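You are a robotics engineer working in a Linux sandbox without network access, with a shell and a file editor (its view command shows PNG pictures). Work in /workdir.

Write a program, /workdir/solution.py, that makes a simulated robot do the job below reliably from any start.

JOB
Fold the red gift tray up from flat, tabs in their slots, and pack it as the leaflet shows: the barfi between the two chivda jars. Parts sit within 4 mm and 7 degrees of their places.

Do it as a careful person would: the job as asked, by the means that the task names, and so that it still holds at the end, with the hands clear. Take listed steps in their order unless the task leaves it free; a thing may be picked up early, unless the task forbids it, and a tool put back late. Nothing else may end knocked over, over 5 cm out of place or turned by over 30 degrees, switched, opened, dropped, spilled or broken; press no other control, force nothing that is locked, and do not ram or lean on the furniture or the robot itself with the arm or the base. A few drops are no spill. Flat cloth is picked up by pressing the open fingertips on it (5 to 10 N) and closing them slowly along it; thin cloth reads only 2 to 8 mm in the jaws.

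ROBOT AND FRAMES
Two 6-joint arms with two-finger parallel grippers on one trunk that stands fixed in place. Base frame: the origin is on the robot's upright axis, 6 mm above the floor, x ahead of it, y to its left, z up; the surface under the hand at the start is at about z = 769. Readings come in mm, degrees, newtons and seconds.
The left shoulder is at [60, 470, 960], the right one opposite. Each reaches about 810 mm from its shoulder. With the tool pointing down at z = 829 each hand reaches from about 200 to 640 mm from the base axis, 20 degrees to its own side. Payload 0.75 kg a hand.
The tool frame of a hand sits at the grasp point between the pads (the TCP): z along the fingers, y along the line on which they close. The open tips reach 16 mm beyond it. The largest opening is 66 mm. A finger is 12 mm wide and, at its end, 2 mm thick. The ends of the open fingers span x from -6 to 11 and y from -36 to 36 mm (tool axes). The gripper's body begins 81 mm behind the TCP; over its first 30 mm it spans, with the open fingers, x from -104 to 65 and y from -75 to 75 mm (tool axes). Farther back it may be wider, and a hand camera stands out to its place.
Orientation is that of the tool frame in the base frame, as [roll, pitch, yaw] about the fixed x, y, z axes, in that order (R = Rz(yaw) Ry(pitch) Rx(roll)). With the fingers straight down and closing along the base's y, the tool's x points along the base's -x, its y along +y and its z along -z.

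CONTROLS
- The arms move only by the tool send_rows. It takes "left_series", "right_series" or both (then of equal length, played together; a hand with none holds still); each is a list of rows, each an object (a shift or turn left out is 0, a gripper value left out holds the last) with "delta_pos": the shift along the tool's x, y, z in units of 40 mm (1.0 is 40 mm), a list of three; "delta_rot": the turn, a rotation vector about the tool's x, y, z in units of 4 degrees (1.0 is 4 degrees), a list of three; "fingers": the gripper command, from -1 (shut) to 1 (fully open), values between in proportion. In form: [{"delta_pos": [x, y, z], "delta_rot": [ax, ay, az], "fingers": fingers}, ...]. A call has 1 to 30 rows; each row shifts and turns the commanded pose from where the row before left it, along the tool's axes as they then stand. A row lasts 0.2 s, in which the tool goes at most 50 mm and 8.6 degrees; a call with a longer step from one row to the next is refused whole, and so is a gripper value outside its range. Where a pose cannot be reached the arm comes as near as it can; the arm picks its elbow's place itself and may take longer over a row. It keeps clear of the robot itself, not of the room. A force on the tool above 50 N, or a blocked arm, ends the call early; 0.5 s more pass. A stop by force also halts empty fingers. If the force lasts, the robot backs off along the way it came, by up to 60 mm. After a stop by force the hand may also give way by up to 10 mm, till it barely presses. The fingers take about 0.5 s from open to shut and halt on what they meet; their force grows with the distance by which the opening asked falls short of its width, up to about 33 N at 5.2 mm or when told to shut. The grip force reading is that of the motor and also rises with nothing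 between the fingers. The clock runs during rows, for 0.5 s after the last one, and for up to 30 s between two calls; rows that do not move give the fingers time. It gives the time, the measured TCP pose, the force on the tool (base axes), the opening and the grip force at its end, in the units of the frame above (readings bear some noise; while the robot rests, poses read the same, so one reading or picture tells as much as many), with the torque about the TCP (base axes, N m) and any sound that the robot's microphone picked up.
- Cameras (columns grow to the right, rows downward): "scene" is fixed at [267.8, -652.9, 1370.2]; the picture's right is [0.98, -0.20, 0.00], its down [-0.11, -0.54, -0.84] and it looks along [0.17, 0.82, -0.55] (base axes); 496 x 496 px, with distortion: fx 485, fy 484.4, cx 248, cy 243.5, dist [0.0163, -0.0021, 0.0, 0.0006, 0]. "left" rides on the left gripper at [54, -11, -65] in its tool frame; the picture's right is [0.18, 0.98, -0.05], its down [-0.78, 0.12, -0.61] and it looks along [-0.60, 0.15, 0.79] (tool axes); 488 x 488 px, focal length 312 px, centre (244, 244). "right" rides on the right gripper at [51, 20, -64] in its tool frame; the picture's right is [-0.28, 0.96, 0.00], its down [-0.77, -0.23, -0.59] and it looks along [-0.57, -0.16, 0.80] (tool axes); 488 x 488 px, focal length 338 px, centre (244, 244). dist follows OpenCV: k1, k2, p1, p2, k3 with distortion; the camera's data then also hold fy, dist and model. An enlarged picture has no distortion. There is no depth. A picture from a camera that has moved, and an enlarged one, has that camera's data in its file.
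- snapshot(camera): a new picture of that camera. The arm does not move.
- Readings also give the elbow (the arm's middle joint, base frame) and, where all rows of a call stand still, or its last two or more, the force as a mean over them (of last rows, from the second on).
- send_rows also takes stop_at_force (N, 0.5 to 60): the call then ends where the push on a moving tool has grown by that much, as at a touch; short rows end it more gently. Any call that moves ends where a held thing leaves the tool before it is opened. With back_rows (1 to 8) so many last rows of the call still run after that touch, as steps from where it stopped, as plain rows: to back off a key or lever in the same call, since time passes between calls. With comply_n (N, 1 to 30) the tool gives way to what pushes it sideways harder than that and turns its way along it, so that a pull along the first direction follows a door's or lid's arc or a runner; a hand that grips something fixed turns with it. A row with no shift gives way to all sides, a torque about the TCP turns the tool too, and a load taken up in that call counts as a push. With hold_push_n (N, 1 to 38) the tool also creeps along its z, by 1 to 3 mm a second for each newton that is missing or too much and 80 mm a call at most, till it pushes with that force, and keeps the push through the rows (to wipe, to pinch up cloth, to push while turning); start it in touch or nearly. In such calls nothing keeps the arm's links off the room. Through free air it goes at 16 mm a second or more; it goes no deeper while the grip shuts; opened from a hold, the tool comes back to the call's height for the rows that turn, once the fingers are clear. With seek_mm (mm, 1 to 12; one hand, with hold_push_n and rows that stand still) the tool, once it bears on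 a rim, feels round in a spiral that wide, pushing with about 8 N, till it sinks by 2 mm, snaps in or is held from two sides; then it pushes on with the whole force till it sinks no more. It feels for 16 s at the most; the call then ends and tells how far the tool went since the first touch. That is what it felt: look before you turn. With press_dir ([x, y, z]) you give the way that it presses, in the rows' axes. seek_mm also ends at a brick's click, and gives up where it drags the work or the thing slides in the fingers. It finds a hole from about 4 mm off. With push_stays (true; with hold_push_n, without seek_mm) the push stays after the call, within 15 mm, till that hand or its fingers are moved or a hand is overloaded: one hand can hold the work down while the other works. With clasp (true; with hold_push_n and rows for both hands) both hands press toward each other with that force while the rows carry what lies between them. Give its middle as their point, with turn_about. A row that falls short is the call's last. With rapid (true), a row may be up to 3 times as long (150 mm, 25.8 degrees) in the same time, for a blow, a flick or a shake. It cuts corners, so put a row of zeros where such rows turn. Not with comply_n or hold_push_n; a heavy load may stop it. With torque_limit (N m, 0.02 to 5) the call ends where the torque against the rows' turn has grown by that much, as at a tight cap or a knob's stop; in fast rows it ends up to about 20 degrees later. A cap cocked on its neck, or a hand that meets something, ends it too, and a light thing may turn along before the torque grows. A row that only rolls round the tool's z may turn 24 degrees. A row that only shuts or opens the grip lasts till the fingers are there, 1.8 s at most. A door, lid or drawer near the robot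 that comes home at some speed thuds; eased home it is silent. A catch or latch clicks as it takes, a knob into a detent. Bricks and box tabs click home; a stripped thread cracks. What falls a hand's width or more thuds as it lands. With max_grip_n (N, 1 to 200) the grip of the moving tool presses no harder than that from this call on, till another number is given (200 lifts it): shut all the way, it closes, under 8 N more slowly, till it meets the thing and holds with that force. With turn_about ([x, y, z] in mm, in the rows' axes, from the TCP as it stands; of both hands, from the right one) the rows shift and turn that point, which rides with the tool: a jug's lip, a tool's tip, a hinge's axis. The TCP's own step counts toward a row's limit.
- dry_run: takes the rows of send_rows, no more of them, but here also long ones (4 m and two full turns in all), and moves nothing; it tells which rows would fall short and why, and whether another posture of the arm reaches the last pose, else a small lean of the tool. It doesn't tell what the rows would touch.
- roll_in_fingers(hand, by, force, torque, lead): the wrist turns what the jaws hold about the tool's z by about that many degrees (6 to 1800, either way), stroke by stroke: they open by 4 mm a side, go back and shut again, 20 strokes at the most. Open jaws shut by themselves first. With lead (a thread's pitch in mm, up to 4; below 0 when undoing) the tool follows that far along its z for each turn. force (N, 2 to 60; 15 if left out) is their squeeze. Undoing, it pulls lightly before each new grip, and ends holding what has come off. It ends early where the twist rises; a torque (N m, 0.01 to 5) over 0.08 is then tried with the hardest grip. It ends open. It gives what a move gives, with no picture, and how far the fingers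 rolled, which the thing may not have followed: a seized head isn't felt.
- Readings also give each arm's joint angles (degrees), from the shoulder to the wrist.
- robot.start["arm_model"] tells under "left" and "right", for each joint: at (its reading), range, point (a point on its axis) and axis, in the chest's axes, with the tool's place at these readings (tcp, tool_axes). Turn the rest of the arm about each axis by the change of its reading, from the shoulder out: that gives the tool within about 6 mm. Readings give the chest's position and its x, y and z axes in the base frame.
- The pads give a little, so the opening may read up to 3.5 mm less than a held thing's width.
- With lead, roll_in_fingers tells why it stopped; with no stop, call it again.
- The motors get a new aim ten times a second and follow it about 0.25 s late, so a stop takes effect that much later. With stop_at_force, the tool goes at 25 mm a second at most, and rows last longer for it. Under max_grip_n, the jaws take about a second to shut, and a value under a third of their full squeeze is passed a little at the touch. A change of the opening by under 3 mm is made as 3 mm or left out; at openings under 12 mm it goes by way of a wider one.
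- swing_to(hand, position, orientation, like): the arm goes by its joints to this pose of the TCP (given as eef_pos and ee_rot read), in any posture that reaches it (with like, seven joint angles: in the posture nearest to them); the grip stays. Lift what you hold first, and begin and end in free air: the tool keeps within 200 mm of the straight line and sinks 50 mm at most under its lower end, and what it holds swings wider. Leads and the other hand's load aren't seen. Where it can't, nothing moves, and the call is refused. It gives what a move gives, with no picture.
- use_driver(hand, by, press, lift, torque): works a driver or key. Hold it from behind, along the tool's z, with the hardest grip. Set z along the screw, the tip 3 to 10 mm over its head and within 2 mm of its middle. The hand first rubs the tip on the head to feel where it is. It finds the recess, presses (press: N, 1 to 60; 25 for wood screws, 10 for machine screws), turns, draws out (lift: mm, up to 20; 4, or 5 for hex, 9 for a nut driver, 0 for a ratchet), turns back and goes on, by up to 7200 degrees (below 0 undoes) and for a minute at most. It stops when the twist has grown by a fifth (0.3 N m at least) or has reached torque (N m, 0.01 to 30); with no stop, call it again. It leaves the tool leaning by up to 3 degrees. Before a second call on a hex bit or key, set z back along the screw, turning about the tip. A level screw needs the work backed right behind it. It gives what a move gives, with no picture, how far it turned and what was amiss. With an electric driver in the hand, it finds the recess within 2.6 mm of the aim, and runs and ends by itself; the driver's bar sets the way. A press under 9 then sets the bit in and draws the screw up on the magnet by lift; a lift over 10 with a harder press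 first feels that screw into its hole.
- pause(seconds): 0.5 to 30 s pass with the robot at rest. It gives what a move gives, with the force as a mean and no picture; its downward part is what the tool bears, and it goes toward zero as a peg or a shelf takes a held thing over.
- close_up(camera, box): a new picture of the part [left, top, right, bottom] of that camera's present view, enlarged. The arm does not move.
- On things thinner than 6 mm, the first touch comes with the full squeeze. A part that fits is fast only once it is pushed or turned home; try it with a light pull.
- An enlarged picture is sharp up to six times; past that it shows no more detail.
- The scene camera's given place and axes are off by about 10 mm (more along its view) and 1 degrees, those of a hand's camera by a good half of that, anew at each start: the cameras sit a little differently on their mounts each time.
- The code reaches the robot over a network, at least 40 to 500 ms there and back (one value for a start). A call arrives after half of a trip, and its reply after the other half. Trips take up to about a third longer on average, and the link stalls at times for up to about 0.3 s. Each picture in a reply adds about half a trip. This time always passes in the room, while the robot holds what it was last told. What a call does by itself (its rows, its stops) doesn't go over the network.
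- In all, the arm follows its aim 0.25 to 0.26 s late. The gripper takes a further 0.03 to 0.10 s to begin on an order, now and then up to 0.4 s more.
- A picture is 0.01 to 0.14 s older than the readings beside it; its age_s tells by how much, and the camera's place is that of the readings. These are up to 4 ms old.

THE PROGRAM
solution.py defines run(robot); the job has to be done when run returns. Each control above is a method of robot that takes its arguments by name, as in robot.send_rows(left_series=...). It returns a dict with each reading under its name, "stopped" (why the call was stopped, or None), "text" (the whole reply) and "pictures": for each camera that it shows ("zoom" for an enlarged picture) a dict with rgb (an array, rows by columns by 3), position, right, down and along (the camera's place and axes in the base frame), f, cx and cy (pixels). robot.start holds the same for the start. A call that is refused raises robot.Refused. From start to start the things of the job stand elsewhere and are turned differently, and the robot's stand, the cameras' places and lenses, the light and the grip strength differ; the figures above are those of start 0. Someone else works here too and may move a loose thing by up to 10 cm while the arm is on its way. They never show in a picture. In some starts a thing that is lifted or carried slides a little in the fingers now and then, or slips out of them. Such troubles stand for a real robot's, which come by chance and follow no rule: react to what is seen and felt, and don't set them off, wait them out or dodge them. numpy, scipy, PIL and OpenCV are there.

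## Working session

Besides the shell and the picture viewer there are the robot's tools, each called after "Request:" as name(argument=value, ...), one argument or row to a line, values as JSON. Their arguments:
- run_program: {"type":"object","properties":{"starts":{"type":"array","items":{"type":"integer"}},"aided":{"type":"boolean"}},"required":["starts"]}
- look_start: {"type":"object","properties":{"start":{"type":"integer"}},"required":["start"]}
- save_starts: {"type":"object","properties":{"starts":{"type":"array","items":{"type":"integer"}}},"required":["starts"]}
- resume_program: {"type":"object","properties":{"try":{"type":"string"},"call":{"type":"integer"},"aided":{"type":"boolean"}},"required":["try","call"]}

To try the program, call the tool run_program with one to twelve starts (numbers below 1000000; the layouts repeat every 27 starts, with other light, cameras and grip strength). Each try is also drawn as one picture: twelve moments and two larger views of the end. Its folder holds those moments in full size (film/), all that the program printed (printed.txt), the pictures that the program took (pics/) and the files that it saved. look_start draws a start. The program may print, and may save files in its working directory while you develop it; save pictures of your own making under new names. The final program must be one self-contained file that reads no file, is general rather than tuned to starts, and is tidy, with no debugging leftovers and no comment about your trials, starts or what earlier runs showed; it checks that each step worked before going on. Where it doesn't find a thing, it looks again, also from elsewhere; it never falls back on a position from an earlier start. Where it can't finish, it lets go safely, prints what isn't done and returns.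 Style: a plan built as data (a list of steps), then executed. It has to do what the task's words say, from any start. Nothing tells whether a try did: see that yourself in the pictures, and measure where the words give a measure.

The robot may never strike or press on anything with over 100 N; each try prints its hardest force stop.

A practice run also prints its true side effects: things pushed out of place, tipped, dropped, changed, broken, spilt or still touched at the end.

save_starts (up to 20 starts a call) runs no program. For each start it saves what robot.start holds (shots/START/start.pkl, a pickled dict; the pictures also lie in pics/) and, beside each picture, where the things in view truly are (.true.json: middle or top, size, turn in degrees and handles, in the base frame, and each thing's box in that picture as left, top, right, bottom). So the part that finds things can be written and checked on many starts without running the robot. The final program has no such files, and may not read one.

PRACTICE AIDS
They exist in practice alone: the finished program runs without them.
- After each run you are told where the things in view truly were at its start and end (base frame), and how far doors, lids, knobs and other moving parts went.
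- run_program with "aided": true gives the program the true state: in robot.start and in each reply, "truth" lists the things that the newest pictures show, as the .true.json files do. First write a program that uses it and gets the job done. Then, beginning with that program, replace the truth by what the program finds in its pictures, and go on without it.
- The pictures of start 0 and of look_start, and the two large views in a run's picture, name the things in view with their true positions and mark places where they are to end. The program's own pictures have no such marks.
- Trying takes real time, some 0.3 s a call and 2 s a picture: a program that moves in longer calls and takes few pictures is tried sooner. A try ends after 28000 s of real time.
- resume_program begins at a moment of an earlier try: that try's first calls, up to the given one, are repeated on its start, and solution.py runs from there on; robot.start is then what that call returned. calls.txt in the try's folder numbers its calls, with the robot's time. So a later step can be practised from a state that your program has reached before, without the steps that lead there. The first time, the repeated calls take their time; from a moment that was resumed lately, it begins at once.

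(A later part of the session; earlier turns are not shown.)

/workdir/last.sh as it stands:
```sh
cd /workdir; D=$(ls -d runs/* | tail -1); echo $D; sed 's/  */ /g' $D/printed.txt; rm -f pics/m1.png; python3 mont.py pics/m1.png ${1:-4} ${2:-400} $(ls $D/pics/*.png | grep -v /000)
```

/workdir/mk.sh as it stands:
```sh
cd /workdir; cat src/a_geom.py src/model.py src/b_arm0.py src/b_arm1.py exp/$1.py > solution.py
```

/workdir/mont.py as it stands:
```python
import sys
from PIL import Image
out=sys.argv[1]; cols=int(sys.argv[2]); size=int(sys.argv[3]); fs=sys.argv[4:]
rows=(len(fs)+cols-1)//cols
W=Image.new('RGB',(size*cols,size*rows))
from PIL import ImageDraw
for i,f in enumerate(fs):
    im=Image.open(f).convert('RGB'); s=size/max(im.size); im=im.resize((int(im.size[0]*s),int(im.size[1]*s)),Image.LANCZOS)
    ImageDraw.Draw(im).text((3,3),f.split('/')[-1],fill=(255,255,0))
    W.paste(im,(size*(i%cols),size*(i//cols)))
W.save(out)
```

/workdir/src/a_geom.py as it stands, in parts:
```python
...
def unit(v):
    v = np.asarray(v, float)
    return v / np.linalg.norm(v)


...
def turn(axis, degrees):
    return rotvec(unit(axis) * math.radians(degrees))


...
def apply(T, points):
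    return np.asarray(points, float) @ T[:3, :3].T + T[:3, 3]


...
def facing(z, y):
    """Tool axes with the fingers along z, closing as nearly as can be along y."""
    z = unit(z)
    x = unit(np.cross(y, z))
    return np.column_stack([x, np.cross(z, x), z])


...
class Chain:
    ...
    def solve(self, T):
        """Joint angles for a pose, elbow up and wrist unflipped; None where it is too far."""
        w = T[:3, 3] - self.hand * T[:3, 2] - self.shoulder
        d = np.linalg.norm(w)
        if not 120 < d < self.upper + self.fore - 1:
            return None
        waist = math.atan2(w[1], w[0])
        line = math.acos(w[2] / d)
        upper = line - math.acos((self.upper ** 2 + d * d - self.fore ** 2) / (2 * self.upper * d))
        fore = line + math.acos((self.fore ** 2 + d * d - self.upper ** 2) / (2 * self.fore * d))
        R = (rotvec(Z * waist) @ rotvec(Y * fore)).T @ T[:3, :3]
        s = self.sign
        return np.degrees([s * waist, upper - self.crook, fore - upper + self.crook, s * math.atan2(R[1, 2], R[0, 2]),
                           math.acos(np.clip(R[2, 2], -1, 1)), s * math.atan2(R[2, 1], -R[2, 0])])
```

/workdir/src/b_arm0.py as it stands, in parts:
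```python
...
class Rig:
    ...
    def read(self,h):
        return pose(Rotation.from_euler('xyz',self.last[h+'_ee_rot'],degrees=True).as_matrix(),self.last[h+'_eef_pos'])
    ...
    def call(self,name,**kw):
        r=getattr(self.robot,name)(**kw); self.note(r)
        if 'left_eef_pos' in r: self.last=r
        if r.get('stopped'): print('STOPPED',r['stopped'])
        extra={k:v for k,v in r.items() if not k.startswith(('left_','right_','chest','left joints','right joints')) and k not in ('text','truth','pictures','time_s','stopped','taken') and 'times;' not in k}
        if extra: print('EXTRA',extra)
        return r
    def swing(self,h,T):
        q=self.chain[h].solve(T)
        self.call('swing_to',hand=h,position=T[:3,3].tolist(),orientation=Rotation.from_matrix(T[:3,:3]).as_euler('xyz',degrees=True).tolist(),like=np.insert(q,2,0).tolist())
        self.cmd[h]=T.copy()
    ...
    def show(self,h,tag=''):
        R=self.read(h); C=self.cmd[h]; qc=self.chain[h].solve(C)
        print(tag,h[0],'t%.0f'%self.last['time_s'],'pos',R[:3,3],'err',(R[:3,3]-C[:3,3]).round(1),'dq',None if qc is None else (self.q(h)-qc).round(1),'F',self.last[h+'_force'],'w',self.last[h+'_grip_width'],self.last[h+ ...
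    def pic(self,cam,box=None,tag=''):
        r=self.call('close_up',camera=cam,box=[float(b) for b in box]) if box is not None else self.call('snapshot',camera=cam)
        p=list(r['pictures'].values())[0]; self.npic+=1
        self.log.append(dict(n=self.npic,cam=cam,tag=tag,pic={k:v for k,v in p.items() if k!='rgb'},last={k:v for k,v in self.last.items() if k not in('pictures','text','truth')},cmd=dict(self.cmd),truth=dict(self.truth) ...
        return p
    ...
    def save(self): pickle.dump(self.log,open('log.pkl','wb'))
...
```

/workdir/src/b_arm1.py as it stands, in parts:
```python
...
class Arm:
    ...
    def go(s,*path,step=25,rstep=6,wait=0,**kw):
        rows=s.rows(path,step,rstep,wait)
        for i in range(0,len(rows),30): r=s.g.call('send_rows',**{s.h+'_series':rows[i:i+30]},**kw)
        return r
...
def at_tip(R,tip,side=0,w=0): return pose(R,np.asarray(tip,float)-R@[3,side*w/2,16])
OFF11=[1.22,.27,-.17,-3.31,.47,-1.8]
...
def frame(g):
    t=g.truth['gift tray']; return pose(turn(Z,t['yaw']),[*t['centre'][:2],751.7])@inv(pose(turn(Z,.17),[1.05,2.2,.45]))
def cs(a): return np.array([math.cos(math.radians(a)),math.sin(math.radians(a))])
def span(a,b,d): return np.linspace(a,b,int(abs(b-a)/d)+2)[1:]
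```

Request:
resume_program(
  try="007_start11",
  call=32,
  aided=true,
)

```text
start 11: the program ran to its end; ended at 118 s after 18 calls; force stops 0; side effects: none; picture: runs/009_start11/film.png
truly, at the start (base frame, mm): gift tray middle [406.0, 153.0, 753.0], turned -93.0 degrees; barfi pack middle [543.0, -216.0, 777.0], turned -152.0 degrees; chivda jar middle [364.0, -210.0, 787.0], turned 124.0 degrees; chivda jar middle [440.0, -227.0, 787.0], turned -78.0 degrees; snack board middle [441.0, -240.0, 757.0], turned -86.0 degrees; gift tray front wall middle [305.0, 157.0, 753.0], turned to 0.0 degrees (shut 90.0, open 0.0); gift tray right front ear middle [301.0, 21.0, 753.0], turned to 0.0 degrees (shut 90.0, open 0.0); gift tray right outer wall middle [400.0, 13.0, 753.0], turned to 0.0 degrees (shut 90.0, open 0.0); gift tray right inner wall middle [397.0, -56.0, 753.0], turned to 0.0 degrees (shut 90.0, open 0.0); gift tray right wall top middle [398.0, -22.0, 753.0], turned to 0.0 degrees (shut 90.0, open 0.0); gift tray left front ear middle [313.0, 293.0, 753.0], turned to 0.0 degrees (shut 90.0, open 0.0); gift tray back wall middle [506.0, 148.0, 753.0], turned to 0.0 degrees (shut 90.0, open 0.0); gift tray right back ear middle [499.0, 12.0, 753.0], turned to 0.0 degrees (shut 90.0, open 0.0); gift tray left outer wall middle [412.0, 292.0, 753.0], turned to 0.0 degrees (shut 90.0, open 0.0); gift tray left wall top middle [414.0, 327.0, 753.0], turned to 0.0 degrees (shut 90.0, open 0.0); gift tray left inner wall middle [415.0, 362.0, 753.0], turned to 0.0 degrees (shut 90.0, open 0.0)
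truly, at the end (base frame, mm): gift tray middle [349.0, 138.0, 753.0], turned -80.0 degrees; barfi pack middle [543.0, -216.0, 777.0], turned -152.0 degrees; chivda jar middle [364.0, -210.0, 787.0], turned 124.0 degrees; chivda jar middle [440.0, -227.0, 787.0], turned -78.0 degrees; gift tray left back ear middle [422.0, 288.0, 766.0], turned to -0.0 degrees (shut 90.0, open 0.0); gift tray back wall middle [445.0, 154.0, 767.0], turned to 24.9 degrees (shut 90.0, open 0.0); gift tray left outer wall middle [326.0, 276.0, 753.0], turned to 0.0 degrees (shut 90.0, open 0.0); gift tray left wall top middle [320.0, 310.0, 753.0], turned to -0.0 degrees (shut 90.0, open 0.0); gift tray left inner wall middle [314.0, 344.0, 753.0], turned to 0.0 degrees (shut 90.0, open 0.0); gift tray right back ear middle [467.0, 20.0, 766.0], turned to -0.0 degrees (shut 90.0, open 0.0); gift tray left front ear middle [229.0, 256.0, 754.0], turned to 0.5 degrees (shut 90.0, open 0.0); gift tray front wall middle [250.0, 121.0, 753.0], turned to 0.0 degrees (shut 90.0, open 0.0); gift tray right outer wall middle [372.0, 0.0, 753.0], turned to 0.0 degrees (shut 90.0, open 0.0); gift tray right wall top middle [378.0, -35.0, 753.0], turned to -0.0 degrees (shut 90.0, open 0.0); gift tray leaflet middle [731.0, 91.0, 883.0], turned -91.0 degrees; gift tray right front ear middle [274.0, -13.0, 753.0], turned to 0.1 degrees (shut 90.0, open 0.0)
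truly, parts that move: gift tray front wall turns from 90 (shut) to 0 (open) degrees: 0 at the start, -0.1 to 0.3 on the way, 0 at the end; gift tray right front ear turns from 90 (shut) to 0 (open) degrees: 0 at the start, 0 to 0.1 on the way, 0.1 at the end; gift tray right outer wall turns from 90 (shut) to 0 (open) degrees: 0 at the start, 0 to 0.1 on the way, 0 at the end; gift tray right inner wall turns from 90 (shut) to 0 (open) degrees: 0 at the start, 0 to 0 on the way, -0 at the end; gift tray right wall top turns from 90 (shut) to 0 (open) degrees: 0 at the start, -0.1 to 0 on the way, -0 at the end; gift tray left front ear turns from 90 (shut) to 0 (open) degrees: 0 at the start, 0 to 0.5 on the way, 0.5 at the end; gift tray back wall turns from 90 (shut) to 0 (open) degrees: 0 at the start, 0 to 80.4 on the way, 24.9 at the end; gift tray right back ear turns from 90 (shut) to 0 (open) degrees: 0 at the start, 0 to 0 on the way, -0 at the end
```

```bash
cd /workdir && sh last.sh 3 400
```

```text
runs/009_start11
in t68 tips [-78.3 77.3 30.9] [-77.9 114.9 20.7] err [ 1.8 0.9 -0.7] F [ 7. 16. -4.] w 39.0 0.1 | [437 155 753] y-88 t0 bw=39
shut t71 tips [-79.4 80.1 39. ] [-79.4 85.5 37.6] err [ 0.4 -1.2 1.2] F [ 1. 0. -2.] w 5.6 16.7 | [410 153 754] y-87 t0 bw=42
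0 t73 tips [-78.4 72. 46. ] [-78.4 78. 46. ] err [1.5 2.4 4.7] F [ 6. 11. 0.] w 6.0 16.8 | [409 154 754] y-87 t0 bw=53
15 t75 tips [-80. 63.2 46.5] [-80.1 69.7 48.4] err [-0.2 4.1 6.5] F [4. 9. 3.] w 6.8 16.9 | [400 156 753] y-88 t0 bw=54
STOPPED stopped in row 3 (left hand): the held thing left the tool; the commanded pose is now the measured one
EXTRA {'stopped in row 3 (left hand)': 'the held thing left the tool; the commanded pose is now the measured one'}
25 t77 tips [-82.1 55.9 38.5] [-82.1 55.9 38.5] err [-2. 0.6 -0.6] F [-1. 1. -0.] w 0.0 25.5 | [375 154 753] y-86 t0 bw=34
35 t78 tips [-83.7 50.7 30.2] [-83.7 50.7 30.2] err [-3.6 1.9 -5.8] F [ 4. 7. -4.] w 0.0 24.9 | [367 148 757] y-84 t3 bw=30
45 t80 tips [-84.9 45.2 26.3] [-84.9 45.2 26.3] err [-4.6 2.1 -5.7] F [-0. 2. 5.] w 0.0 25.7 | [362 144 762] y-81 t7 bw=30
55 t81 tips [-85.3 39.9 21.5] [-85.3 39.9 21.5] err [-5.2 1.7 -5.5] F [0. 2. 5.] w 0.0 25.8 | [358 141 766] y-80 t11 bw=28
62 t82 tips [-82.6 39.5 27.3] [-82.6 39.5 27.3] err [-2.5 4. 4. ] F [-4. -1. 19.] w 0.0 26.0 | [357 139 753] y-80 t0 bw=23
open t84 tips [-82.8 35.3 18.9] [-83.1 44.3 36.3] err [-2.8 4.3 4.2] F [-4. -1. 17.] w 19.6 0.0 | [354 138 753] y-80 t0 bw=14
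out t87 tips [-82.5 13.2 59.7] [-82.7 35. 80.9] err [-2.4 0.3 -7.5] F [ 2. 2. -6.] w 30.4 0.0 | [349 138 753] y-80 t0 bw=24
30s t118 tips [-82.3 13.3 61. ] [-82.6 35.1 82.2] err [-2.3 0.4 -6.2] F [ 1. 4. -5.] w 30.4 0.0 | [349 138 753] y-80 t0 bw=24
 
```

```bash
cd /workdir && cat > exp/e6.py <<'E'
def run(robot):
    g=Rig(robot); g.pic('scene'); W=frame(g)
    L=Arm(g,'left',OFF11)
    R0=facing(-Z,Y); s=1
    def P(al,d,z,w,F=0): return (W@at_tip(turn(X,s*al)@R0,[-30,s*(69-d),z],-s,w),w,[0,0,-F])
    L.swing(P(5,12,110,66)[0])
    for k in range(2):
        W=frame(g); th=g.truth['back wall']['now']; d=min(50,62-63*cs(th)[0]); print('d',d)
        L.go(P(5,d,80,66),P(5,d,10,66),step=12,max_grip_n=12); L.go(P(5,d,3,66),P(5,d,3,66,14),step=4); L.show(W,'down')
        for al,w in ((20,66),(35,60),(45,50),(45,40),(45,30),(45,20),(45,14))+(((45,9),) if k==0 else ()):
            L.go(P(al,d,3,w,14),step=3,rstep=4); L.show(W,(al,w))
        g.pic('scene'); g.pic('left')
        L.go(P(45,d,3,66,10),step=4); L.show(W,'open')
        L.go(*[P(a,d,3,66,8) for a in span(45,5,5)]); L.show(W,'back')
        L.go(P(5,d,90,66)); L.show(W,'up')
    g.pic('scene'); g.call('pause',seconds=30); L.show(W,'30s')
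    g.save(); print(' '*2500)
E
sh mk.sh e6
```

```text
(no output)
```

Request:
resume_program(
  try="007_start11",
  call=32,
  aided=true,
)

```text
start 11: the program ran to its end; ended at 135 s after 33 calls; force stops 0; side effects: none; picture: runs/010_start11/film.png
truly, at the start (base frame, mm): gift tray middle [406.0, 153.0, 753.0], turned -93.0 degrees; barfi pack middle [543.0, -216.0, 777.0], turned -152.0 degrees; chivda jar middle [364.0, -210.0, 787.0], turned 124.0 degrees; chivda jar middle [440.0, -227.0, 787.0], turned -78.0 degrees; snack board middle [441.0, -240.0, 757.0], turned -86.0 degrees; gift tray front wall middle [305.0, 157.0, 753.0], turned to 0.0 degrees (shut 90.0, open 0.0); gift tray right front ear middle [301.0, 21.0, 753.0], turned to 0.0 degrees (shut 90.0, open 0.0); gift tray right outer wall middle [400.0, 13.0, 753.0], turned to 0.0 degrees (shut 90.0, open 0.0); gift tray right inner wall middle [397.0, -56.0, 753.0], turned to 0.0 degrees (shut 90.0, open 0.0); gift tray right wall top middle [398.0, -22.0, 753.0], turned to 0.0 degrees (shut 90.0, open 0.0); gift tray left front ear middle [313.0, 293.0, 753.0], turned to 0.0 degrees (shut 90.0, open 0.0); gift tray back wall middle [506.0, 148.0, 753.0], turned to 0.0 degrees (shut 90.0, open 0.0); gift tray right back ear middle [499.0, 12.0, 753.0], turned to 0.0 degrees (shut 90.0, open 0.0); gift tray left outer wall middle [412.0, 292.0, 753.0], turned to 0.0 degrees (shut 90.0, open 0.0); gift tray left wall top middle [414.0, 327.0, 753.0], turned to 0.0 degrees (shut 90.0, open 0.0); gift tray left inner wall middle [415.0, 362.0, 753.0], turned to 0.0 degrees (shut 90.0, open 0.0)
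truly, at the end (base frame, mm): gift tray middle [410.0, 152.0, 753.0], turned -86.0 degrees; barfi pack middle [543.0, -216.0, 777.0], turned -152.0 degrees; chivda jar middle [364.0, -210.0, 787.0], turned 124.0 degrees; chivda jar middle [440.0, -227.0, 787.0], turned -78.0 degrees; gift tray back wall middle [503.0, 158.0, 774.0], turned to 39.8 degrees (shut 90.0, open 0.0); gift tray left back ear middle [492.0, 294.0, 773.0], turned to -0.0 degrees (shut 90.0, open 0.0); gift tray right back ear middle [512.0, 23.0, 773.0], turned to -0.0 degrees (shut 90.0, open 0.0); gift tray left outer wall middle [400.0, 291.0, 753.0], turned to 0.0 degrees (shut 90.0, open 0.0); gift tray left wall top middle [397.0, 326.0, 753.0], turned to -0.0 degrees (shut 90.0, open 0.0); gift tray right outer wall middle [420.0, 12.0, 753.0], turned to 0.0 degrees (shut 90.0, open 0.0); gift tray front wall middle [310.0, 144.0, 753.0], turned to 0.0 degrees (shut 90.0, open 0.0); gift tray leaflet middle [731.0, 91.0, 883.0], turned -91.0 degrees; gift tray left inner wall middle [395.0, 360.0, 753.0], turned to -0.0 degrees (shut 90.0, open 0.0); gift tray right wall top middle [423.0, -23.0, 753.0], turned to -0.0 degrees (shut 90.0, open 0.0); gift tray left front ear middle [301.0, 280.0, 753.0], turned to 0.0 degrees (shut 90.0, open 0.0); gift tray right inner wall middle [426.0, -57.0, 753.0], turned to -0.0 degrees (shut 90.0, open 0.0)
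truly, parts that move: gift tray front wall turns from 90 (shut) to 0 (open) degrees: 0 at the start, 0 to 0 on the way, 0 at the end; gift tray right front ear turns from 90 (shut) to 0 (open) degrees: 0 at the start, 0 to 0.1 on the way, 0.1 at the end; gift tray right outer wall turns from 90 (shut) to 0 (open) degrees: 0 at the start, 0 to 0.1 on the way, 0 at the end; gift tray right inner wall turns from 90 (shut) to 0 (open) degrees: 0 at the start, 0 to 0 on the way, -0 at the end; gift tray right wall top turns from 90 (shut) to 0 (open) degrees: 0 at the start, -0.1 to 0 on the way, -0 at the end; gift tray left front ear turns from 90 (shut) to 0 (open) degrees: 0 at the start, 0 to 0 on the way, 0 at the end; gift tray back wall turns from 90 (shut) to 0 (open) degrees: 0 at the start, 0 to 67.7 on the way, 39.8 at the end; gift tray right back ear turns from 90 (shut) to 0 (open) degrees: 0 at the start, 0 to 0 on the way, -0 at the end
```

```bash
cd /workdir && sh last.sh 3 400
```

```text
runs/010_start11
d 13.457665705125287
down t68 tips [-29.7 55.4 2.6] [-30.3 120.7 8.2] err [-0.1 -0.3 -0.5] F [ 1. -1. 16.] w 65.6 0.1 | [437 155 753] y-88 t0 bw=39
(20, 66) t70 tips [-31.4 53.5 2.7] [-32.8 115.7 24.2] err [-2.1 -1.7 -0.7] F [4. 7. 5.] w 65.8 0.1 | [435 156 753] y-88 t0 bw=47
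(35, 60) t71 tips [-31.7 54.4 3.3] [-33.7 104.8 37.8] err [-2.7 -0.3 0.5] F [3. 4. 8.] w 61.0 0.0 | [433 155 753] y-87 t0 bw=63
(45, 50) t72 tips [-31.9 55.8 4.5] [-34. 94.4 43.1] err [-2.8 2. 3.2] F [-1. 1. 21.] w 54.6 10.0 | [424 155 753] y-86 t0 bw=65
(45, 40) t74 tips [-32.2 55.7 4.4] [-34.1 94. 43.3] err [-3. 5.2 6.7] F [-4. 1. 20.] w 54.6 10.0 | [424 155 753] y-86 t0 bw=66
(45, 30) t75 tips [-32.2 56. 4.2] [-34.3 94. 43.5] err [-3.1 8.8 10.1] F [ 0. 3. 25.] w 54.7 10.5 | [424 155 753] y-86 t0 bw=66
(45, 20) t76 tips [-32.3 55.9 4.3] [-34.4 93.6 43.8] err [-3.2 12. 13.8] F [-0. 6. 24.] w 54.7 10.7 | [424 155 753] y-86 t0 bw=67
(45, 14) t77 tips [-31.7 55.7 4.4] [-34. 93.3 44.1] err [-2.8 13.8 16.1] F [ 1. 7. 24.] w 54.7 10.7 | [424 155 753] y-86 t0 bw=67
(45, 9) t78 tips [-31.3 55.4 4.4] [-33.7 92.8 44.4] err [-2.5 15.1 17.9] F [ 2. 8. 24.] w 54.8 10.4 | [424 155 753] y-86 t0 bw=67
open t81 tips [-29.2 55. 4.6] [-31.3 101.9 50.4] err [-0.3 -0.3 1.4] F [-4. -5. 5.] w 65.6 0.2 | [425 153 753] y-87 t0 bw=39
back t84 tips [-29. 55.5 2.6] [-29.3 121.1 8. ] err [ 0.7 -0.1 -0.5] F [-4. -7. 8.] w 65.8 0.0 | [425 153 753] y-87 t0 bw=39
up t85 tips [-29.1 55.1 91.3] [-29.4 120.9 96.9] err [ 0.6 -0.4 1.2] F [ 0. -0. -4.] w 66.0 0.1 | [424 153 753] y-87 t0 bw=39
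d 13.598138013608029
down t89 tips [-29.8 54.8 3. ] [-30. 120.2 8.6] err [ 0.1 -0.7 -0.1] F [-3. -3. 17.] w 65.6 0.1 | [424 153 753] y-87 t0 bw=39
(20, 66) t90 tips [-30.2 54. 3.2] [-32. 116.1 25. ] err [-1.1 -1.1 -0.1] F [4. 8. 6.] w 65.8 0.0 | [424 153 753] y-87 t0 bw=50
(35, 60) t92 tips [-30.2 54.7 3.9] [-32.5 105.1 38.4] err [-1.3 0.1 1.1] F [4. 6. 8.] w 61.1 0.1 | [420 153 753] y-86 t0 bw=62
(45, 50) t93 tips [-31.2 56.4 4.2] [-33.1 95.4 43. ] err [-2.1 3. 3. ] F [-0. 1. 20.] w 55.0 9.8 | [412 152 753] y-86 t0 bw=64
(45, 40) t94 tips [-31.2 55.8 3.9] [-33.1 94.2 43. ] err [-2.1 5.4 6.3] F [ 0. 2. 21.] w 54.8 10.1 | [412 152 753] y-86 t0 bw=65
(45, 30) t95 tips [-30.8 56.2 4.5] [-32.6 94.3 43.9] err [-1.7 9.1 10.5] F [ 0. 5. 22.] w 54.8 9.8 | [412 152 753] y-86 t0 bw=66
(45, 20) t96 tips [-30.6 56.3 4.7] [-32.6 94.1 44.6] err [-1.6 12.5 14.3] F [ 1. 6. 24.] w 55.0 10.5 | [412 152 753] y-86 t0 bw=66
(45, 14) t97 tips [-30.7 55.9 4. ] [-32.9 93.7 44.1] err [-1.8 14.2 15.9] F [-1. 7. 25.] w 55.1 10.8 | [412 152 753] y-86 t0 bw=66
open t100 tips [-29.4 54.9 3.8] [-31.1 101.4 49.2] err [-0.3 -0.4 0.4] F [-2. -4. 5.] w 65.0 0.0 | [412 151 753] y-86 t0 bw=39
back t103 tips [-28.8 54.5 3.1] [-29.2 119.8 8.5] err [ 1. -1.1 -0.1] F [-4. -7. 9.] w 65.6 0.0 | [411 151 753] y-86 t0 bw=39
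up t104 tips [-28. 55.8 91.6] [-28.3 121.3 97.2] err [1.8 0.3 1.5] F [ 2. 2. -5.] w 65.8 0.0 | [410 152 753] y-86 t0 bw=39
30s t135 tips [-27.7 56.1 93.3] [-28. 121.6 99.1] err [2. 0.6 3.4] F [ 5. 4. -5.] w 65.8 0.1 | [410 152 753] y-86 t0 bw=39
 
```

```bash
cd /workdir && cat >> src/b_arm1.py <<'E'
def leaning(ch,p,lean,roll=0):
    d=unit((np.asarray(p)-ch.shoulder)*[1,1,0]); z=d*cs(lean)[1]-Z*cs(lean)[0]
    return facing(z,np.cross(Z,d))@turn(Z,roll)
E
cat > exp/e7.py <<'E'
def run(robot):
    g=Rig(robot); g.pic('scene'); W=frame(g)
    L=Arm(g,'left',OFF11); R=Arm(g,'right',[0]*6)
    R0=facing(-Z,Y); s=1; H=np.array([69,1.5])
    def P(al,tip,w,F=0,side=1): return (W@at_tip(turn(X,s*al)@R0,[-60,s*tip[0],tip[1]],s*side,w),w,[0,0,-F])
    L.swing(P(0,(125,90),66)[0])
    p=apply(W,[85,-30,3]); Q=leaning(R.ch,p,50)
    R.swing(at_tip(Q,p+[0,0,100])); R.go((at_tip(Q,p+[0,0,20]),50),step=12); R.show(W,'R'); R.go((at_tip(Q,p),50),(at_tip(Q,p),50,[0,0,-10]),step=4); R.show(W,'R')
    def tip(th,h=22): return H+63*cs(th)-[0,h] if th<90 else H+(63-h)*cs(th)+2*cs(th-90)
    L.go(P(0,tip(39)+[5,0],66),step=12); a0=39
    for th in (60,90,120,135,150,165,175):
        L.go(*[P(0,tip(a),66) for a in span(a0,th,5)]); a0=th; L.show(W,th)
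    g.pic('scene'); g.pic('left')
    L.go(*[P(0,tip(a),66) for a in span(a0,80,8)]); L.show(W,'back')
    L.go(P(0,(80,120),66)); L.show(W,'up')
    g.pic('scene'); g.call('pause',seconds=30); L.show(W,'30s')
    g.save(); print(' '*2500)
E
sh mk.sh e7
```

```text
(no output)
```

Request:
resume_program(
  try="007_start11",
  call=32,
  aided=true,
)

```text
start 11: the program ran to its end; ended at 120 s after 19 calls; force stops 0; side effects: gift is still touched; picture: runs/011_start11/film.png
truly, at the start (base frame, mm): gift tray middle [406.0, 153.0, 753.0], turned -93.0 degrees; barfi pack middle [543.0, -216.0, 777.0], turned -152.0 degrees; chivda jar middle [364.0, -210.0, 787.0], turned 124.0 degrees; chivda jar middle [440.0, -227.0, 787.0], turned -78.0 degrees; snack board middle [441.0, -240.0, 757.0], turned -86.0 degrees; gift tray front wall middle [305.0, 157.0, 753.0], turned to 0.0 degrees (shut 90.0, open 0.0); gift tray right front ear middle [301.0, 21.0, 753.0], turned to 0.0 degrees (shut 90.0, open 0.0); gift tray right outer wall middle [400.0, 13.0, 753.0], turned to 0.0 degrees (shut 90.0, open 0.0); gift tray right inner wall middle [397.0, -56.0, 753.0], turned to 0.0 degrees (shut 90.0, open 0.0); gift tray right wall top middle [398.0, -22.0, 753.0], turned to 0.0 degrees (shut 90.0, open 0.0); gift tray left front ear middle [313.0, 293.0, 753.0], turned to 0.0 degrees (shut 90.0, open 0.0); gift tray back wall middle [506.0, 148.0, 753.0], turned to 0.0 degrees (shut 90.0, open 0.0); gift tray right back ear middle [499.0, 12.0, 753.0], turned to 0.0 degrees (shut 90.0, open 0.0); gift tray left outer wall middle [412.0, 292.0, 753.0], turned to 0.0 degrees (shut 90.0, open 0.0); gift tray left wall top middle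 [414.0, 327.0, 753.0], turned to 0.0 degrees (shut 90.0, open 0.0); gift tray left inner wall middle [415.0, 362.0, 753.0], turned to 0.0 degrees (shut 90.0, open 0.0)
truly, at the end (base frame, mm): gift tray middle [385.0, 140.0, 753.0], turned -66.0 degrees; barfi pack middle [543.0, -216.0, 777.0], turned -152.0 degrees; chivda jar middle [364.0, -210.0, 787.0], turned 124.0 degrees; chivda jar middle [440.0, -227.0, 787.0], turned -78.0 degrees; gift tray right outer wall middle [442.0, 12.0, 754.0], turned to 0.3 degrees (shut 90.0, open 0.0); gift tray right wall top middle [456.0, -20.0, 754.0], turned to -0.1 degrees (shut 90.0, open 0.0); gift tray right back ear middle [524.0, 53.0, 773.0], turned to -0.0 degrees (shut 90.0, open 0.0); gift tray back wall middle [470.0, 178.0, 774.0], turned to 39.8 degrees (shut 90.0, open 0.0); gift tray right inner wall middle [470.0, -51.0, 754.0], turned to -0.0 degrees (shut 90.0, open 0.0); gift tray front wall middle [293.0, 99.0, 753.0], turned to 0.0 degrees (shut 90.0, open 0.0); gift tray left back ear middle [414.0, 301.0, 773.0], turned to -0.0 degrees (shut 90.0, open 0.0); gift tray left outer wall middle [328.0, 267.0, 753.0], turned to 0.0 degrees (shut 90.0, open 0.0); gift tray left wall top middle [314.0, 299.0, 753.0], turned to -0.0 degrees (shut 90.0, open 0.0); gift tray left front ear middle [239.0, 223.0, 753.0], turned to 0.0 degrees (shut 90.0, open 0.0); gift tray left inner wall middle [300.0, 331.0, 753.0], turned to 0.0 degrees (shut 90.0, open 0.0); gift tray leaflet middle [731.0, 91.0, 883.0], turned -91.0 degrees
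truly, parts that move: gift tray front wall turns from 90 (shut) to 0 (open) degrees: 0 at the start, 0 to 0 on the way, 0 at the end; gift tray right front ear turns from 90 (shut) to 0 (open) degrees: 0 at the start, 0 to 0.4 on the way, 0.4 at the end; gift tray right outer wall turns from 90 (shut) to 0 (open) degrees: 0 at the start, 0 to 0.5 on the way, 0.3 at the end; gift tray right inner wall turns from 90 (shut) to 0 (open) degrees: 0 at the start, 0 to 0 on the way, -0 at the end; gift tray right wall top turns from 90 (shut) to 0 (open) degrees: 0 at the start, -0.1 to 0 on the way, -0.1 at the end; gift tray left front ear turns from 90 (shut) to 0 (open) degrees: 0 at the start, 0 to 0 on the way, 0 at the end; gift tray back wall turns from 90 (shut) to 0 (open) degrees: 0 at the start, 0 to 69.6 on the way, 39.8 at the end; gift tray right back ear turns from 90 (shut) to 0 (open) degrees: 0 at the start, 0 to 0 on the way, -0 at the end
```

```bash
cd /workdir && sh last.sh 4 400
```

```text
runs/011_start11
UNREACH [ 57.25844288 44.14568997 86.59067908 180. 0.73636905 -180. ]
UNREACH [ 57.25844288 45.60855598 86.38679196 180. 1.99534793 -180. ]
UNREACH [ 57.25844288 47.10860538 86.09825462 180. 3.20686 -180. ]
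R t69 tips [ 95. -13.4 22.7] [ 66.8 -55.1 22.6] err [-4.1 -4.2 -0.4] F [ 8. -7. 5.] w 50.3 0.0 | [437 155 753] y-88 t0 bw=39
UNREACH [ 57.25844288 47.64216117 85.97720649 180. 3.61936766 -180. ]
UNREACH [ 57.25844288 48.18005652 85.84572833 -180. 4.02578485 -180. ]
UNREACH [ 57.25844288 48.72223951 85.70379976 180. 4.42603927 -180. ]
UNREACH [ 57.25844288 49.26865993 85.55139844 -180. 4.82005837 -180. ]
UNREACH [ 57.25844288 49.81926935 85.38849992 180. 5.20776928 -180. ]
UNREACH [ 57.25844288 49.81926935 85.38849992 180. 5.20776928 -180. ]
R t71 tips [94.2 -5.3 15.6] [ 65.9 -47. 14.9] err [-4.7 3.6 12. ] F [ 4. -4. 16.] w 50.4 0.2 | [437 155 753] y-88 t0 bw=39
60 t74 tips [-62. 36.8 32.3] [-62.9 102.8 32.1] err [-2.6 2.3 -1.9] F [ 5. 13. -4.] w 66.0 0.1 | [436 156 754] y-88 t0 bw=54
90 t76 tips [-66.4 11.7 40.5] [-68.1 77.7 40.6] err [-7.4 6.8 -1.9] F [ 4. 12. -4.] w 66.0 0.0 | [428 156 754] y-85 t0 bw=69
120 t78 tips [-68.1 -7.4 39. ] [-70.2 58.6 39.4] err [-9.3 8.4 1.2] F [ 2. 12. -3.] w 66.0 0.0 | [414 152 753] y-79 t0 bw=69
135 t80 tips [-66.5 -16.1 34.7] [-68.6 49.8 35.3] err [-7.7 8.4 3.1] F [-2. 6. -2.] w 66.0 0.0 | [406 150 753] y-76 t0 bw=67
150 t82 tips [-66.2 -23.9 25.9] [-68. 42. 26.5] err [-7.3 7.5 2.5] F [-3. 3. 0.] w 66.0 0.0 | [397 146 753] y-72 t0 bw=63
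165 t83 tips [-66.8 -27.5 15.4] [-68.7 38.5 16.1] err [-7.8 8.5 1.8] F [-2. 3. 5.] w 66.0 0.0 | [390 142 753] y-68 t0 bw=56
175 t84 tips [-66.9 -28.8 8.3] [-68.7 37.1 9. ] err [-7.8 8.7 1.6] F [-3. 3. 4.] w 66.0 0.0 | [386 140 753] y-67 t0 bw=51
back t88 tips [-59.7 13.6 41.4] [-60.1 79.6 41. ] err [ 0. -0.2 -0.4] F [-4. -9. 2.] w 66.0 0.1 | [385 140 753] y-66 t0 bw=39
up t90 tips [-60.2 15.2 121.7] [-60.3 81.2 121.6] err [-0.3 1.2 1.7] F [ 0. 1. -5.] w 66.0 0.1 | [385 140 753] y-66 t0 bw=39
30s t120 tips [-60.4 14.9 121.8] [-60.5 80.9 121.6] err [-0.5 1. 1.7] F [ 1. 1. -5.] w 66.0 0.0 | [385 140 753] y-66 t0 bw=39
 
```

View /workdir/pics/m1.png

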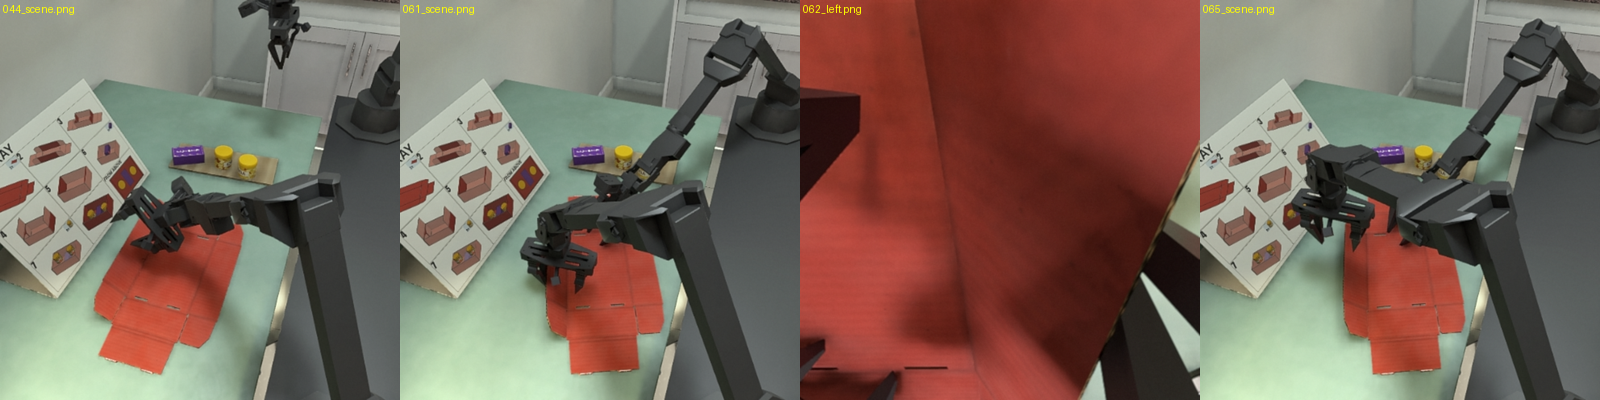

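```bash
cd /workdir && ls . src exp runs && python3 - <<'E'
import re
s=open('/workdir/src/a_geom.py').read()
old=s[s.index("        s = self.sign\n"):]
new='''        s = self.sign
        flip = 1.0 if R[0, 2] > 0 or R[2, 2] < 0.85 else -1.0
        return np.degrees([s * waist, upper - self.crook, fore - upper + self.crook, s * math.atan2(flip * R[1, 2], flip * R[0, 2]),
                           flip * math.acos(np.clip(R[2, 2], -1, 1)), s * math.atan2(flip * R[2, 1], -flip * R[2, 0])])
'''
open('/workdir/src/a_geom.py','w').write(s.replace(old,new))
E
sed -i 's/p=apply(W,\[85,-30,3\]); Q=leaning(R.ch,p,50)/p=apply(W,[60,-35,3]); Q=leaning(R.ch,p,38)/; s/\[-60,s\*tip\[0\]/[-20,s*tip[0]/; s/50,\[0,0,-10\]/50,[0,0,-18]/' exp/e7.py && sh mk.sh e7
```

```text
.:
exp
geo.py
last.sh
lib.py
mk.sh
mont.py
pics
rect.py
runs
shots
solution.py
src
start0
summ.py
t1.py
t2.py
t3.py
t4.py
t5.py

exp:
e1.py
e2.py
e3.py
e4.py
e5.py
e6.py
e7.py

runs:
002_start8
005_start11
006_start11
007_start11
008_start11
009_start11
010_start11
011_start11

src:
a_geom.py
b_arm0.py
b_arm1.py
c_vis0.py
model.py
```

Request:
resume_program(
  try="007_start11",
  call=32,
  aided=true,
)

```text
start 11: the program ran to its end; ended at 120 s after 19 calls; force stops 0; side effects: gift is still touched; picture: runs/012_start11/film.png
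truly, at the start (base frame, mm): gift tray middle [406.0, 153.0, 753.0], turned -93.0 degrees; barfi pack middle [543.0, -216.0, 777.0], turned -152.0 degrees; chivda jar middle [364.0, -210.0, 787.0], turned 124.0 degrees; chivda jar middle [440.0, -227.0, 787.0], turned -78.0 degrees; snack board middle [441.0, -240.0, 757.0], turned -86.0 degrees; gift tray front wall middle [305.0, 157.0, 753.0], turned to 0.0 degrees (shut 90.0, open 0.0); gift tray right front ear middle [301.0, 21.0, 753.0], turned to 0.0 degrees (shut 90.0, open 0.0); gift tray right outer wall middle [400.0, 13.0, 753.0], turned to 0.0 degrees (shut 90.0, open 0.0); gift tray right inner wall middle [397.0, -56.0, 753.0], turned to 0.0 degrees (shut 90.0, open 0.0); gift tray right wall top middle [398.0, -22.0, 753.0], turned to 0.0 degrees (shut 90.0, open 0.0); gift tray left front ear middle [313.0, 293.0, 753.0], turned to 0.0 degrees (shut 90.0, open 0.0); gift tray back wall middle [506.0, 148.0, 753.0], turned to 0.0 degrees (shut 90.0, open 0.0); gift tray right back ear middle [499.0, 12.0, 753.0], turned to 0.0 degrees (shut 90.0, open 0.0); gift tray left outer wall middle [412.0, 292.0, 753.0], turned to 0.0 degrees (shut 90.0, open 0.0); gift tray left wall top middle [414.0, 327.0, 753.0], turned to 0.0 degrees (shut 90.0, open 0.0); gift tray left inner wall middle [415.0, 362.0, 753.0], turned to 0.0 degrees (shut 90.0, open 0.0)
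truly, at the end (base frame, mm): gift tray middle [425.0, 164.0, 753.0], turned -82.0 degrees; barfi pack middle [543.0, -216.0, 777.0], turned -152.0 degrees; chivda jar middle [364.0, -210.0, 787.0], turned 124.0 degrees; chivda jar middle [440.0, -227.0, 787.0], turned -78.0 degrees; gift tray right outer wall middle [446.0, 26.0, 753.0], turned to 0.0 degrees (shut 90.0, open 0.0); gift tray front wall middle [326.0, 149.0, 753.0], turned to 0.0 degrees (shut 90.0, open 0.0); gift tray back wall middle [507.0, 176.0, 782.0], turned to 64.8 degrees (shut 90.0, open 0.0); gift tray right wall top middle [451.0, -9.0, 753.0], turned to -0.1 degrees (shut 90.0, open 0.0); gift tray right back ear middle [526.0, 41.0, 781.0], turned to -0.0 degrees (shut 90.0, open 0.0); gift tray right inner wall middle [456.0, -43.0, 753.0], turned to -0.0 degrees (shut 90.0, open 0.0); gift tray left back ear middle [487.0, 311.0, 781.0], turned to -0.0 degrees (shut 90.0, open 0.0); gift tray left outer wall middle [405.0, 303.0, 753.0], turned to 0.0 degrees (shut 90.0, open 0.0); gift tray left front ear middle [307.0, 284.0, 753.0], turned to 0.0 degrees (shut 90.0, open 0.0); gift tray left wall top middle [400.0, 337.0, 753.0], turned to -0.1 degrees (shut 90.0, open 0.0); gift tray left inner wall middle [395.0, 371.0, 753.0], turned to -0.0 degrees (shut 90.0, open 0.0); gift tray leaflet middle [731.0, 91.0, 883.0], turned -91.0 degrees
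truly, parts that move: gift tray front wall turns from 90 (shut) to 0 (open) degrees: 0 at the start, 0 to 0 on the way, 0 at the end; gift tray right front ear turns from 90 (shut) to 0 (open) degrees: 0 at the start, 0 to 0.1 on the way, 0.1 at the end; gift tray right outer wall turns from 90 (shut) to 0 (open) degrees: 0 at the start, 0 to 0.1 on the way, 0 at the end; gift tray right inner wall turns from 90 (shut) to 0 (open) degrees: 0 at the start, 0 to 0 on the way, -0 at the end; gift tray right wall top turns from 90 (shut) to 0 (open) degrees: 0 at the start, -0.1 to 0 on the way, -0.1 at the end; gift tray left front ear turns from 90 (shut) to 0 (open) degrees: 0 at the start, 0 to 0 on the way, 0 at the end; gift tray back wall turns from 90 (shut) to 0 (open) degrees: 0 at the start, 0 to 117.3 on the way, 64.8 at the end; gift tray right back ear turns from 90 (shut) to 0 (open) degrees: 0 at the start, 0 to 0 on the way, -0 at the end
```

```bash
cd /workdir && sh last.sh 4 400
```

```text
runs/012_start11
R t68 tips [ 75.5 -17.3 17.3] [ 48.5 -59.7 17. ] err [ 1.8 -3.4 -5.7] F [11. -8. 4.] w 50.3 0.0 | [437 155 753] y-88 t0 bw=39
R t70 tips [ 68.3 -11.9 13.3] [ 41.6 -54.4 12.6] err [-4.9 1.7 9.8] F [-4. 1. 19.] w 50.2 0.1 | [440 160 753] y-88 t0 bw=39
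60 t74 tips [-22.2 37. 32. ] [-22.9 103. 31.9] err [-2.6 2.6 -2.1] F [ 7. 14. -5.] w 66.0 0.1 | [440 160 753] y-88 t0 bw=59
90 t76 tips [-24.3 11.5 40.1] [-25.6 77.5 40.2] err [-5. 6.5 -2.3] F [ 6. 14. -6.] w 66.0 0.0 | [437 161 753] y-86 t0 bw=81
120 t78 tips [-27.5 -3.9 40.3] [-29.6 62.1 41.1] err [-8.7 11.8 2.7] F [ 4. 14. -4.] w 66.0 0.6 | [432 162 753] y-84 t0 bw=92
135 t80 tips [-27.4 -7.5 39.9] [-29.7 58.4 41.5] err [-8.8 16.7 8.9] F [ 2. 12. 2.] w 66.0 0.0 | [432 162 753] y-84 t0 bw=98
150 t81 tips [-24.9 -12.7 34.9] [-27.9 53.2 37.4] err [-6.8 18.2 12.4] F [ 1. 10. 4.] w 66.0 0.1 | [432 162 753] y-84 t0 bw=107
165 t83 tips [-23.5 -14.2 26.4] [-27.2 51.6 28.9] err [-5.8 21.3 13.7] F [ 2. 12. 14.] w 66.0 0.0 | [432 162 753] y-84 t0 bw=114
175 t84 tips [-22.7 -13.3 21.3] [-26.5 52.5 24.1] err [-5.2 23.8 15.7] F [ 1. 12. 14.] w 66.0 0.1 | [431 162 753] y-84 t0 bw=117
back t88 tips [-20.2 14.3 41.5] [-20.6 80.3 41.5] err [-0.4 0.4 -0. ] F [ -6. -10. 0.] w 66.0 0.1 | [425 164 753] y-82 t0 bw=69
up t89 tips [-19.8 14.7 121.9] [-20. 80.7 121.8] err [0. 0.7 1.8] F [ 2. 0. -4.] w 66.0 0.1 | [425 164 753] y-82 t0 bw=64
30s t120 tips [-20.1 14.4 121.9] [-20.2 80.4 121.7] err [-0.2 0.4 1.8] F [ 2. -0. -5.] w 66.0 0.1 | [425 164 753] y-82 t0 bw=64
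 
```

```bash
cd /workdir && tail -3 runs/012_start11/calls.txt && cat > exp/e8.py <<'E'
def run(robot):
    g=Rig(robot); g.pic('scene'); W=frame(g)
    L=Arm(g,'left',OFF11)
    R0=facing(-Z,Y); s=1; H=np.array([69,1.5])
    def tip(th,h=10): return H+63*cs(th)-[0,h] if th<90 else H+(63-h)*cs(th)+2*cs(th-90)
    def P(tip,F=(0,0)): return (W@at_tip(R0,[-10,s*tip[0],tip[1]],s,66),66,W[:3,:3]@[0,F[0],F[1]])
    L.swing(P((105,90))[0])
    L.go(P(tip(64)+[5,0]),step=12); a0=64
    for th in (80,95,110,120,130,140,150,160,170):
        L.go(*[P(tip(a),4*cs(a+90)) for a in span(a0,th,5)]); a0=th; L.show(W,th)
    g.pic('scene'); g.pic('left')
    L.go(*[P(tip(a)) for a in span(a0,80,8)]); L.show(W,'back')
    L.go(P((80,120))); L.show(W,'up')
    g.pic('scene'); g.call('pause',seconds=30); L.show(W,'30s')
    g.save(); print(' '*2500)
E
sh mk.sh e8
```

```text
49 89.0 s send_rows
50 89.2 s snapshot
51 120.0 s pause
```

Request:
resume_program(
  try="012_start11",
  call=50,
  aided=true,
)

```text
start 11: the program ran to its end; ended at 140 s after 18 calls; force stops 0; side effects: gift is still touched; picture: runs/013_start11/film.png
truly, at the start (base frame, mm): gift tray middle [406.0, 153.0, 753.0], turned -93.0 degrees; barfi pack middle [543.0, -216.0, 777.0], turned -152.0 degrees; chivda jar middle [364.0, -210.0, 787.0], turned 124.0 degrees; chivda jar middle [440.0, -227.0, 787.0], turned -78.0 degrees; snack board middle [441.0, -240.0, 757.0], turned -86.0 degrees; gift tray front wall middle [305.0, 157.0, 753.0], turned to 0.0 degrees (shut 90.0, open 0.0); gift tray right front ear middle [301.0, 21.0, 753.0], turned to 0.0 degrees (shut 90.0, open 0.0); gift tray right outer wall middle [400.0, 13.0, 753.0], turned to 0.0 degrees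 (shut 90.0, open 0.0); gift tray right inner wall middle [397.0, -56.0, 753.0], turned to 0.0 degrees (shut 90.0, open 0.0); gift tray right wall top middle [398.0, -22.0, 753.0], turned to 0.0 degrees (shut 90.0, open 0.0); gift tray left front ear middle [313.0, 293.0, 753.0], turned to 0.0 degrees (shut 90.0, open 0.0); gift tray back wall middle [506.0, 148.0, 753.0], turned to 0.0 degrees (shut 90.0, open 0.0); gift tray right back ear middle [499.0, 12.0, 753.0], turned to 0.0 degrees (shut 90.0, open 0.0); gift tray left outer wall middle [412.0, 292.0, 753.0], turned to 0.0 degrees (shut 90.0, open 0.0); gift tray left wall top middle [414.0, 327.0, 753.0], turned to 0.0 degrees (shut 90.0, open 0.0); gift tray left inner wall middle [415.0, 362.0, 753.0], turned to 0.0 degrees (shut 90.0, open 0.0)
truly, at the end (base frame, mm): gift tray middle [414.0, 169.0, 753.0], turned -78.0 degrees; barfi pack middle [543.0, -216.0, 777.0], turned -152.0 degrees; chivda jar middle [440.0, -227.0, 787.0], turned -78.0 degrees; gift tray right outer wall middle [442.0, 32.0, 753.0], turned to 0.0 degrees (shut 90.0, open 0.0); gift tray right front ear middle [344.0, 16.0, 753.0], turned to 0.1 degrees (shut 90.0, open 0.0); gift tray front wall middle [315.0, 149.0, 753.0], turned to 0.0 degrees (shut 90.0, open 0.0); gift tray back wall middle [493.0, 185.0, 783.0], turned to 68.9 degrees (shut 90.0, open 0.0); gift tray right wall top middle [449.0, -2.0, 753.0], turned to -0.1 degrees (shut 90.0, open 0.0); gift tray right back ear middle [520.0, 52.0, 782.0], turned to -0.0 degrees (shut 90.0, open 0.0); gift tray right inner wall middle [456.0, -36.0, 753.0], turned to -0.0 degrees (shut 90.0, open 0.0); gift tray left back ear middle [465.0, 318.0, 782.0], turned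 to -0.0 degrees (shut 90.0, open 0.0); gift tray left outer wall middle [386.0, 306.0, 753.0], turned to 0.0 degrees (shut 90.0, open 0.0); gift tray left front ear middle [289.0, 282.0, 753.0], turned to 0.0 degrees (shut 90.0, open 0.0); gift tray left wall top middle [379.0, 340.0, 753.0], turned to -0.0 degrees (shut 90.0, open 0.0); gift tray left inner wall middle [372.0, 374.0, 753.0], turned to -0.0 degrees (shut 90.0, open 0.0); gift tray leaflet middle [731.0, 91.0, 883.0], turned -91.0 degrees
truly, parts that move: gift tray front wall turns from 90 (shut) to 0 (open) degrees: 0 at the start, 0 to 0 on the way, 0 at the end; gift tray right front ear turns from 90 (shut) to 0 (open) degrees: 0 at the start, 0 to 0.1 on the way, 0.1 at the end; gift tray right outer wall turns from 90 (shut) to 0 (open) degrees: 0 at the start, 0 to 0.1 on the way, 0 at the end; gift tray right inner wall turns from 90 (shut) to 0 (open) degrees: 0 at the start, 0 to 0 on the way, -0 at the end; gift tray right wall top turns from 90 (shut) to 0 (open) degrees: 0 at the start, -0.1 to 0 on the way, -0.1 at the end; gift tray left front ear turns from 90 (shut) to 0 (open) degrees: 0 at the start, 0 to 0 on the way, 0 at the end; gift tray back wall turns from 90 (shut) to 0 (open) degrees: 0 at the start, 0 to 120.9 on the way, 68.9 at the end; gift tray right back ear turns from 90 (shut) to 0 (open) degrees: 0 at the start, 0 to 0 on the way, -0 at the end
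```

```bash
cd /workdir && sh last.sh 4 400
```

```text
runs/013_start11
80 t94 tips [-8.5 8.7 51.3] [-8.7 74.7 50.8] err [ 1.4 -5.1 -2.5] F [ 8. 12. -4.] w 66.0 0.1 | [425 164 753] y-82 t0 bw=86
95 t95 tips [-9. -3. 52.1] [-9.1 63. 51.2] err [ 1. -3.1 -2.8] F [ 7. 11. -6.] w 66.0 0.1 | [425 164 753] y-82 t0 bw=99
110 t96 tips [ -9.8 -14.4 50.8] [-9.9 51.6 50.4] err [ 0.1 -1.1 -1.4] F [ 8. 13. -4.] w 66.0 0.0 | [425 164 753] y-82 t0 bw=112
120 t98 tips [ -9.8 -17.4 50.3] [-11.7 48.5 50.5] err [-1. 4.4 2. ] F [ 9. 15. -2.] w 66.0 0.0 | [423 165 753] y-81 t0 bw=113
130 t99 tips [-11.5 -20.7 49.1] [-14.4 45.2 49.7] err [-3.3 8.7 6.1] F [ 9. 15. 1.] w 66.0 0.2 | [420 166 753] y-80 t0 bw=112
140 t100 tips [-10.8 -20.1 47.6] [-14.8 45.8 49. ] err [-3.3 15.9 11.3] F [ 9. 17. 5.] w 66.0 0.1 | [420 166 753] y-80 t0 bw=112
150 t102 tips [-11.1 -19.7 40.3] [-16.2 46. 42.1] err [-4.3 21.8 11.6] F [-3. 11. 13.] w 66.0 0.0 | [420 167 753] y-80 t0 bw=115
160 t103 tips [-11.8 -18.6 33.9] [-17.3 47.1 36.2] err [-5.3 27. 13.6] F [ 3. 17. 15.] w 66.0 0.1 | [420 167 753] y-80 t0 bw=118
170 t104 tips [-12.5 -18. 27.2] [-18. 47.7 29.8] err [-6. 30.2 16. ] F [ 3. 17. 17.] w 66.0 0.1 | [419 167 753] y-80 t0 bw=120
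back t108 tips [-11.5 14.4 53.9] [-11.8 80.4 53.9] err [-1.5 0.5 0.4] F [-6. -8. 2.] w 66.0 0.1 | [414 169 753] y-78 t0 bw=71
up t109 tips [-11.8 14.1 119.8] [-11.8 80.1 120. ] err [-1.8 0. -0.1] F [ 1. 1. -5.] w 66.0 0.0 | [414 169 753] y-78 t0 bw=68
30s t140 tips [-11.7 14.2 120.3] [-11.7 80.2 120.5] err [-1.7 0.2 0.4] F [ 1. -1. -4.] w 66.0 0.0 | [414 169 753] y-78 t0 bw=68
 
```

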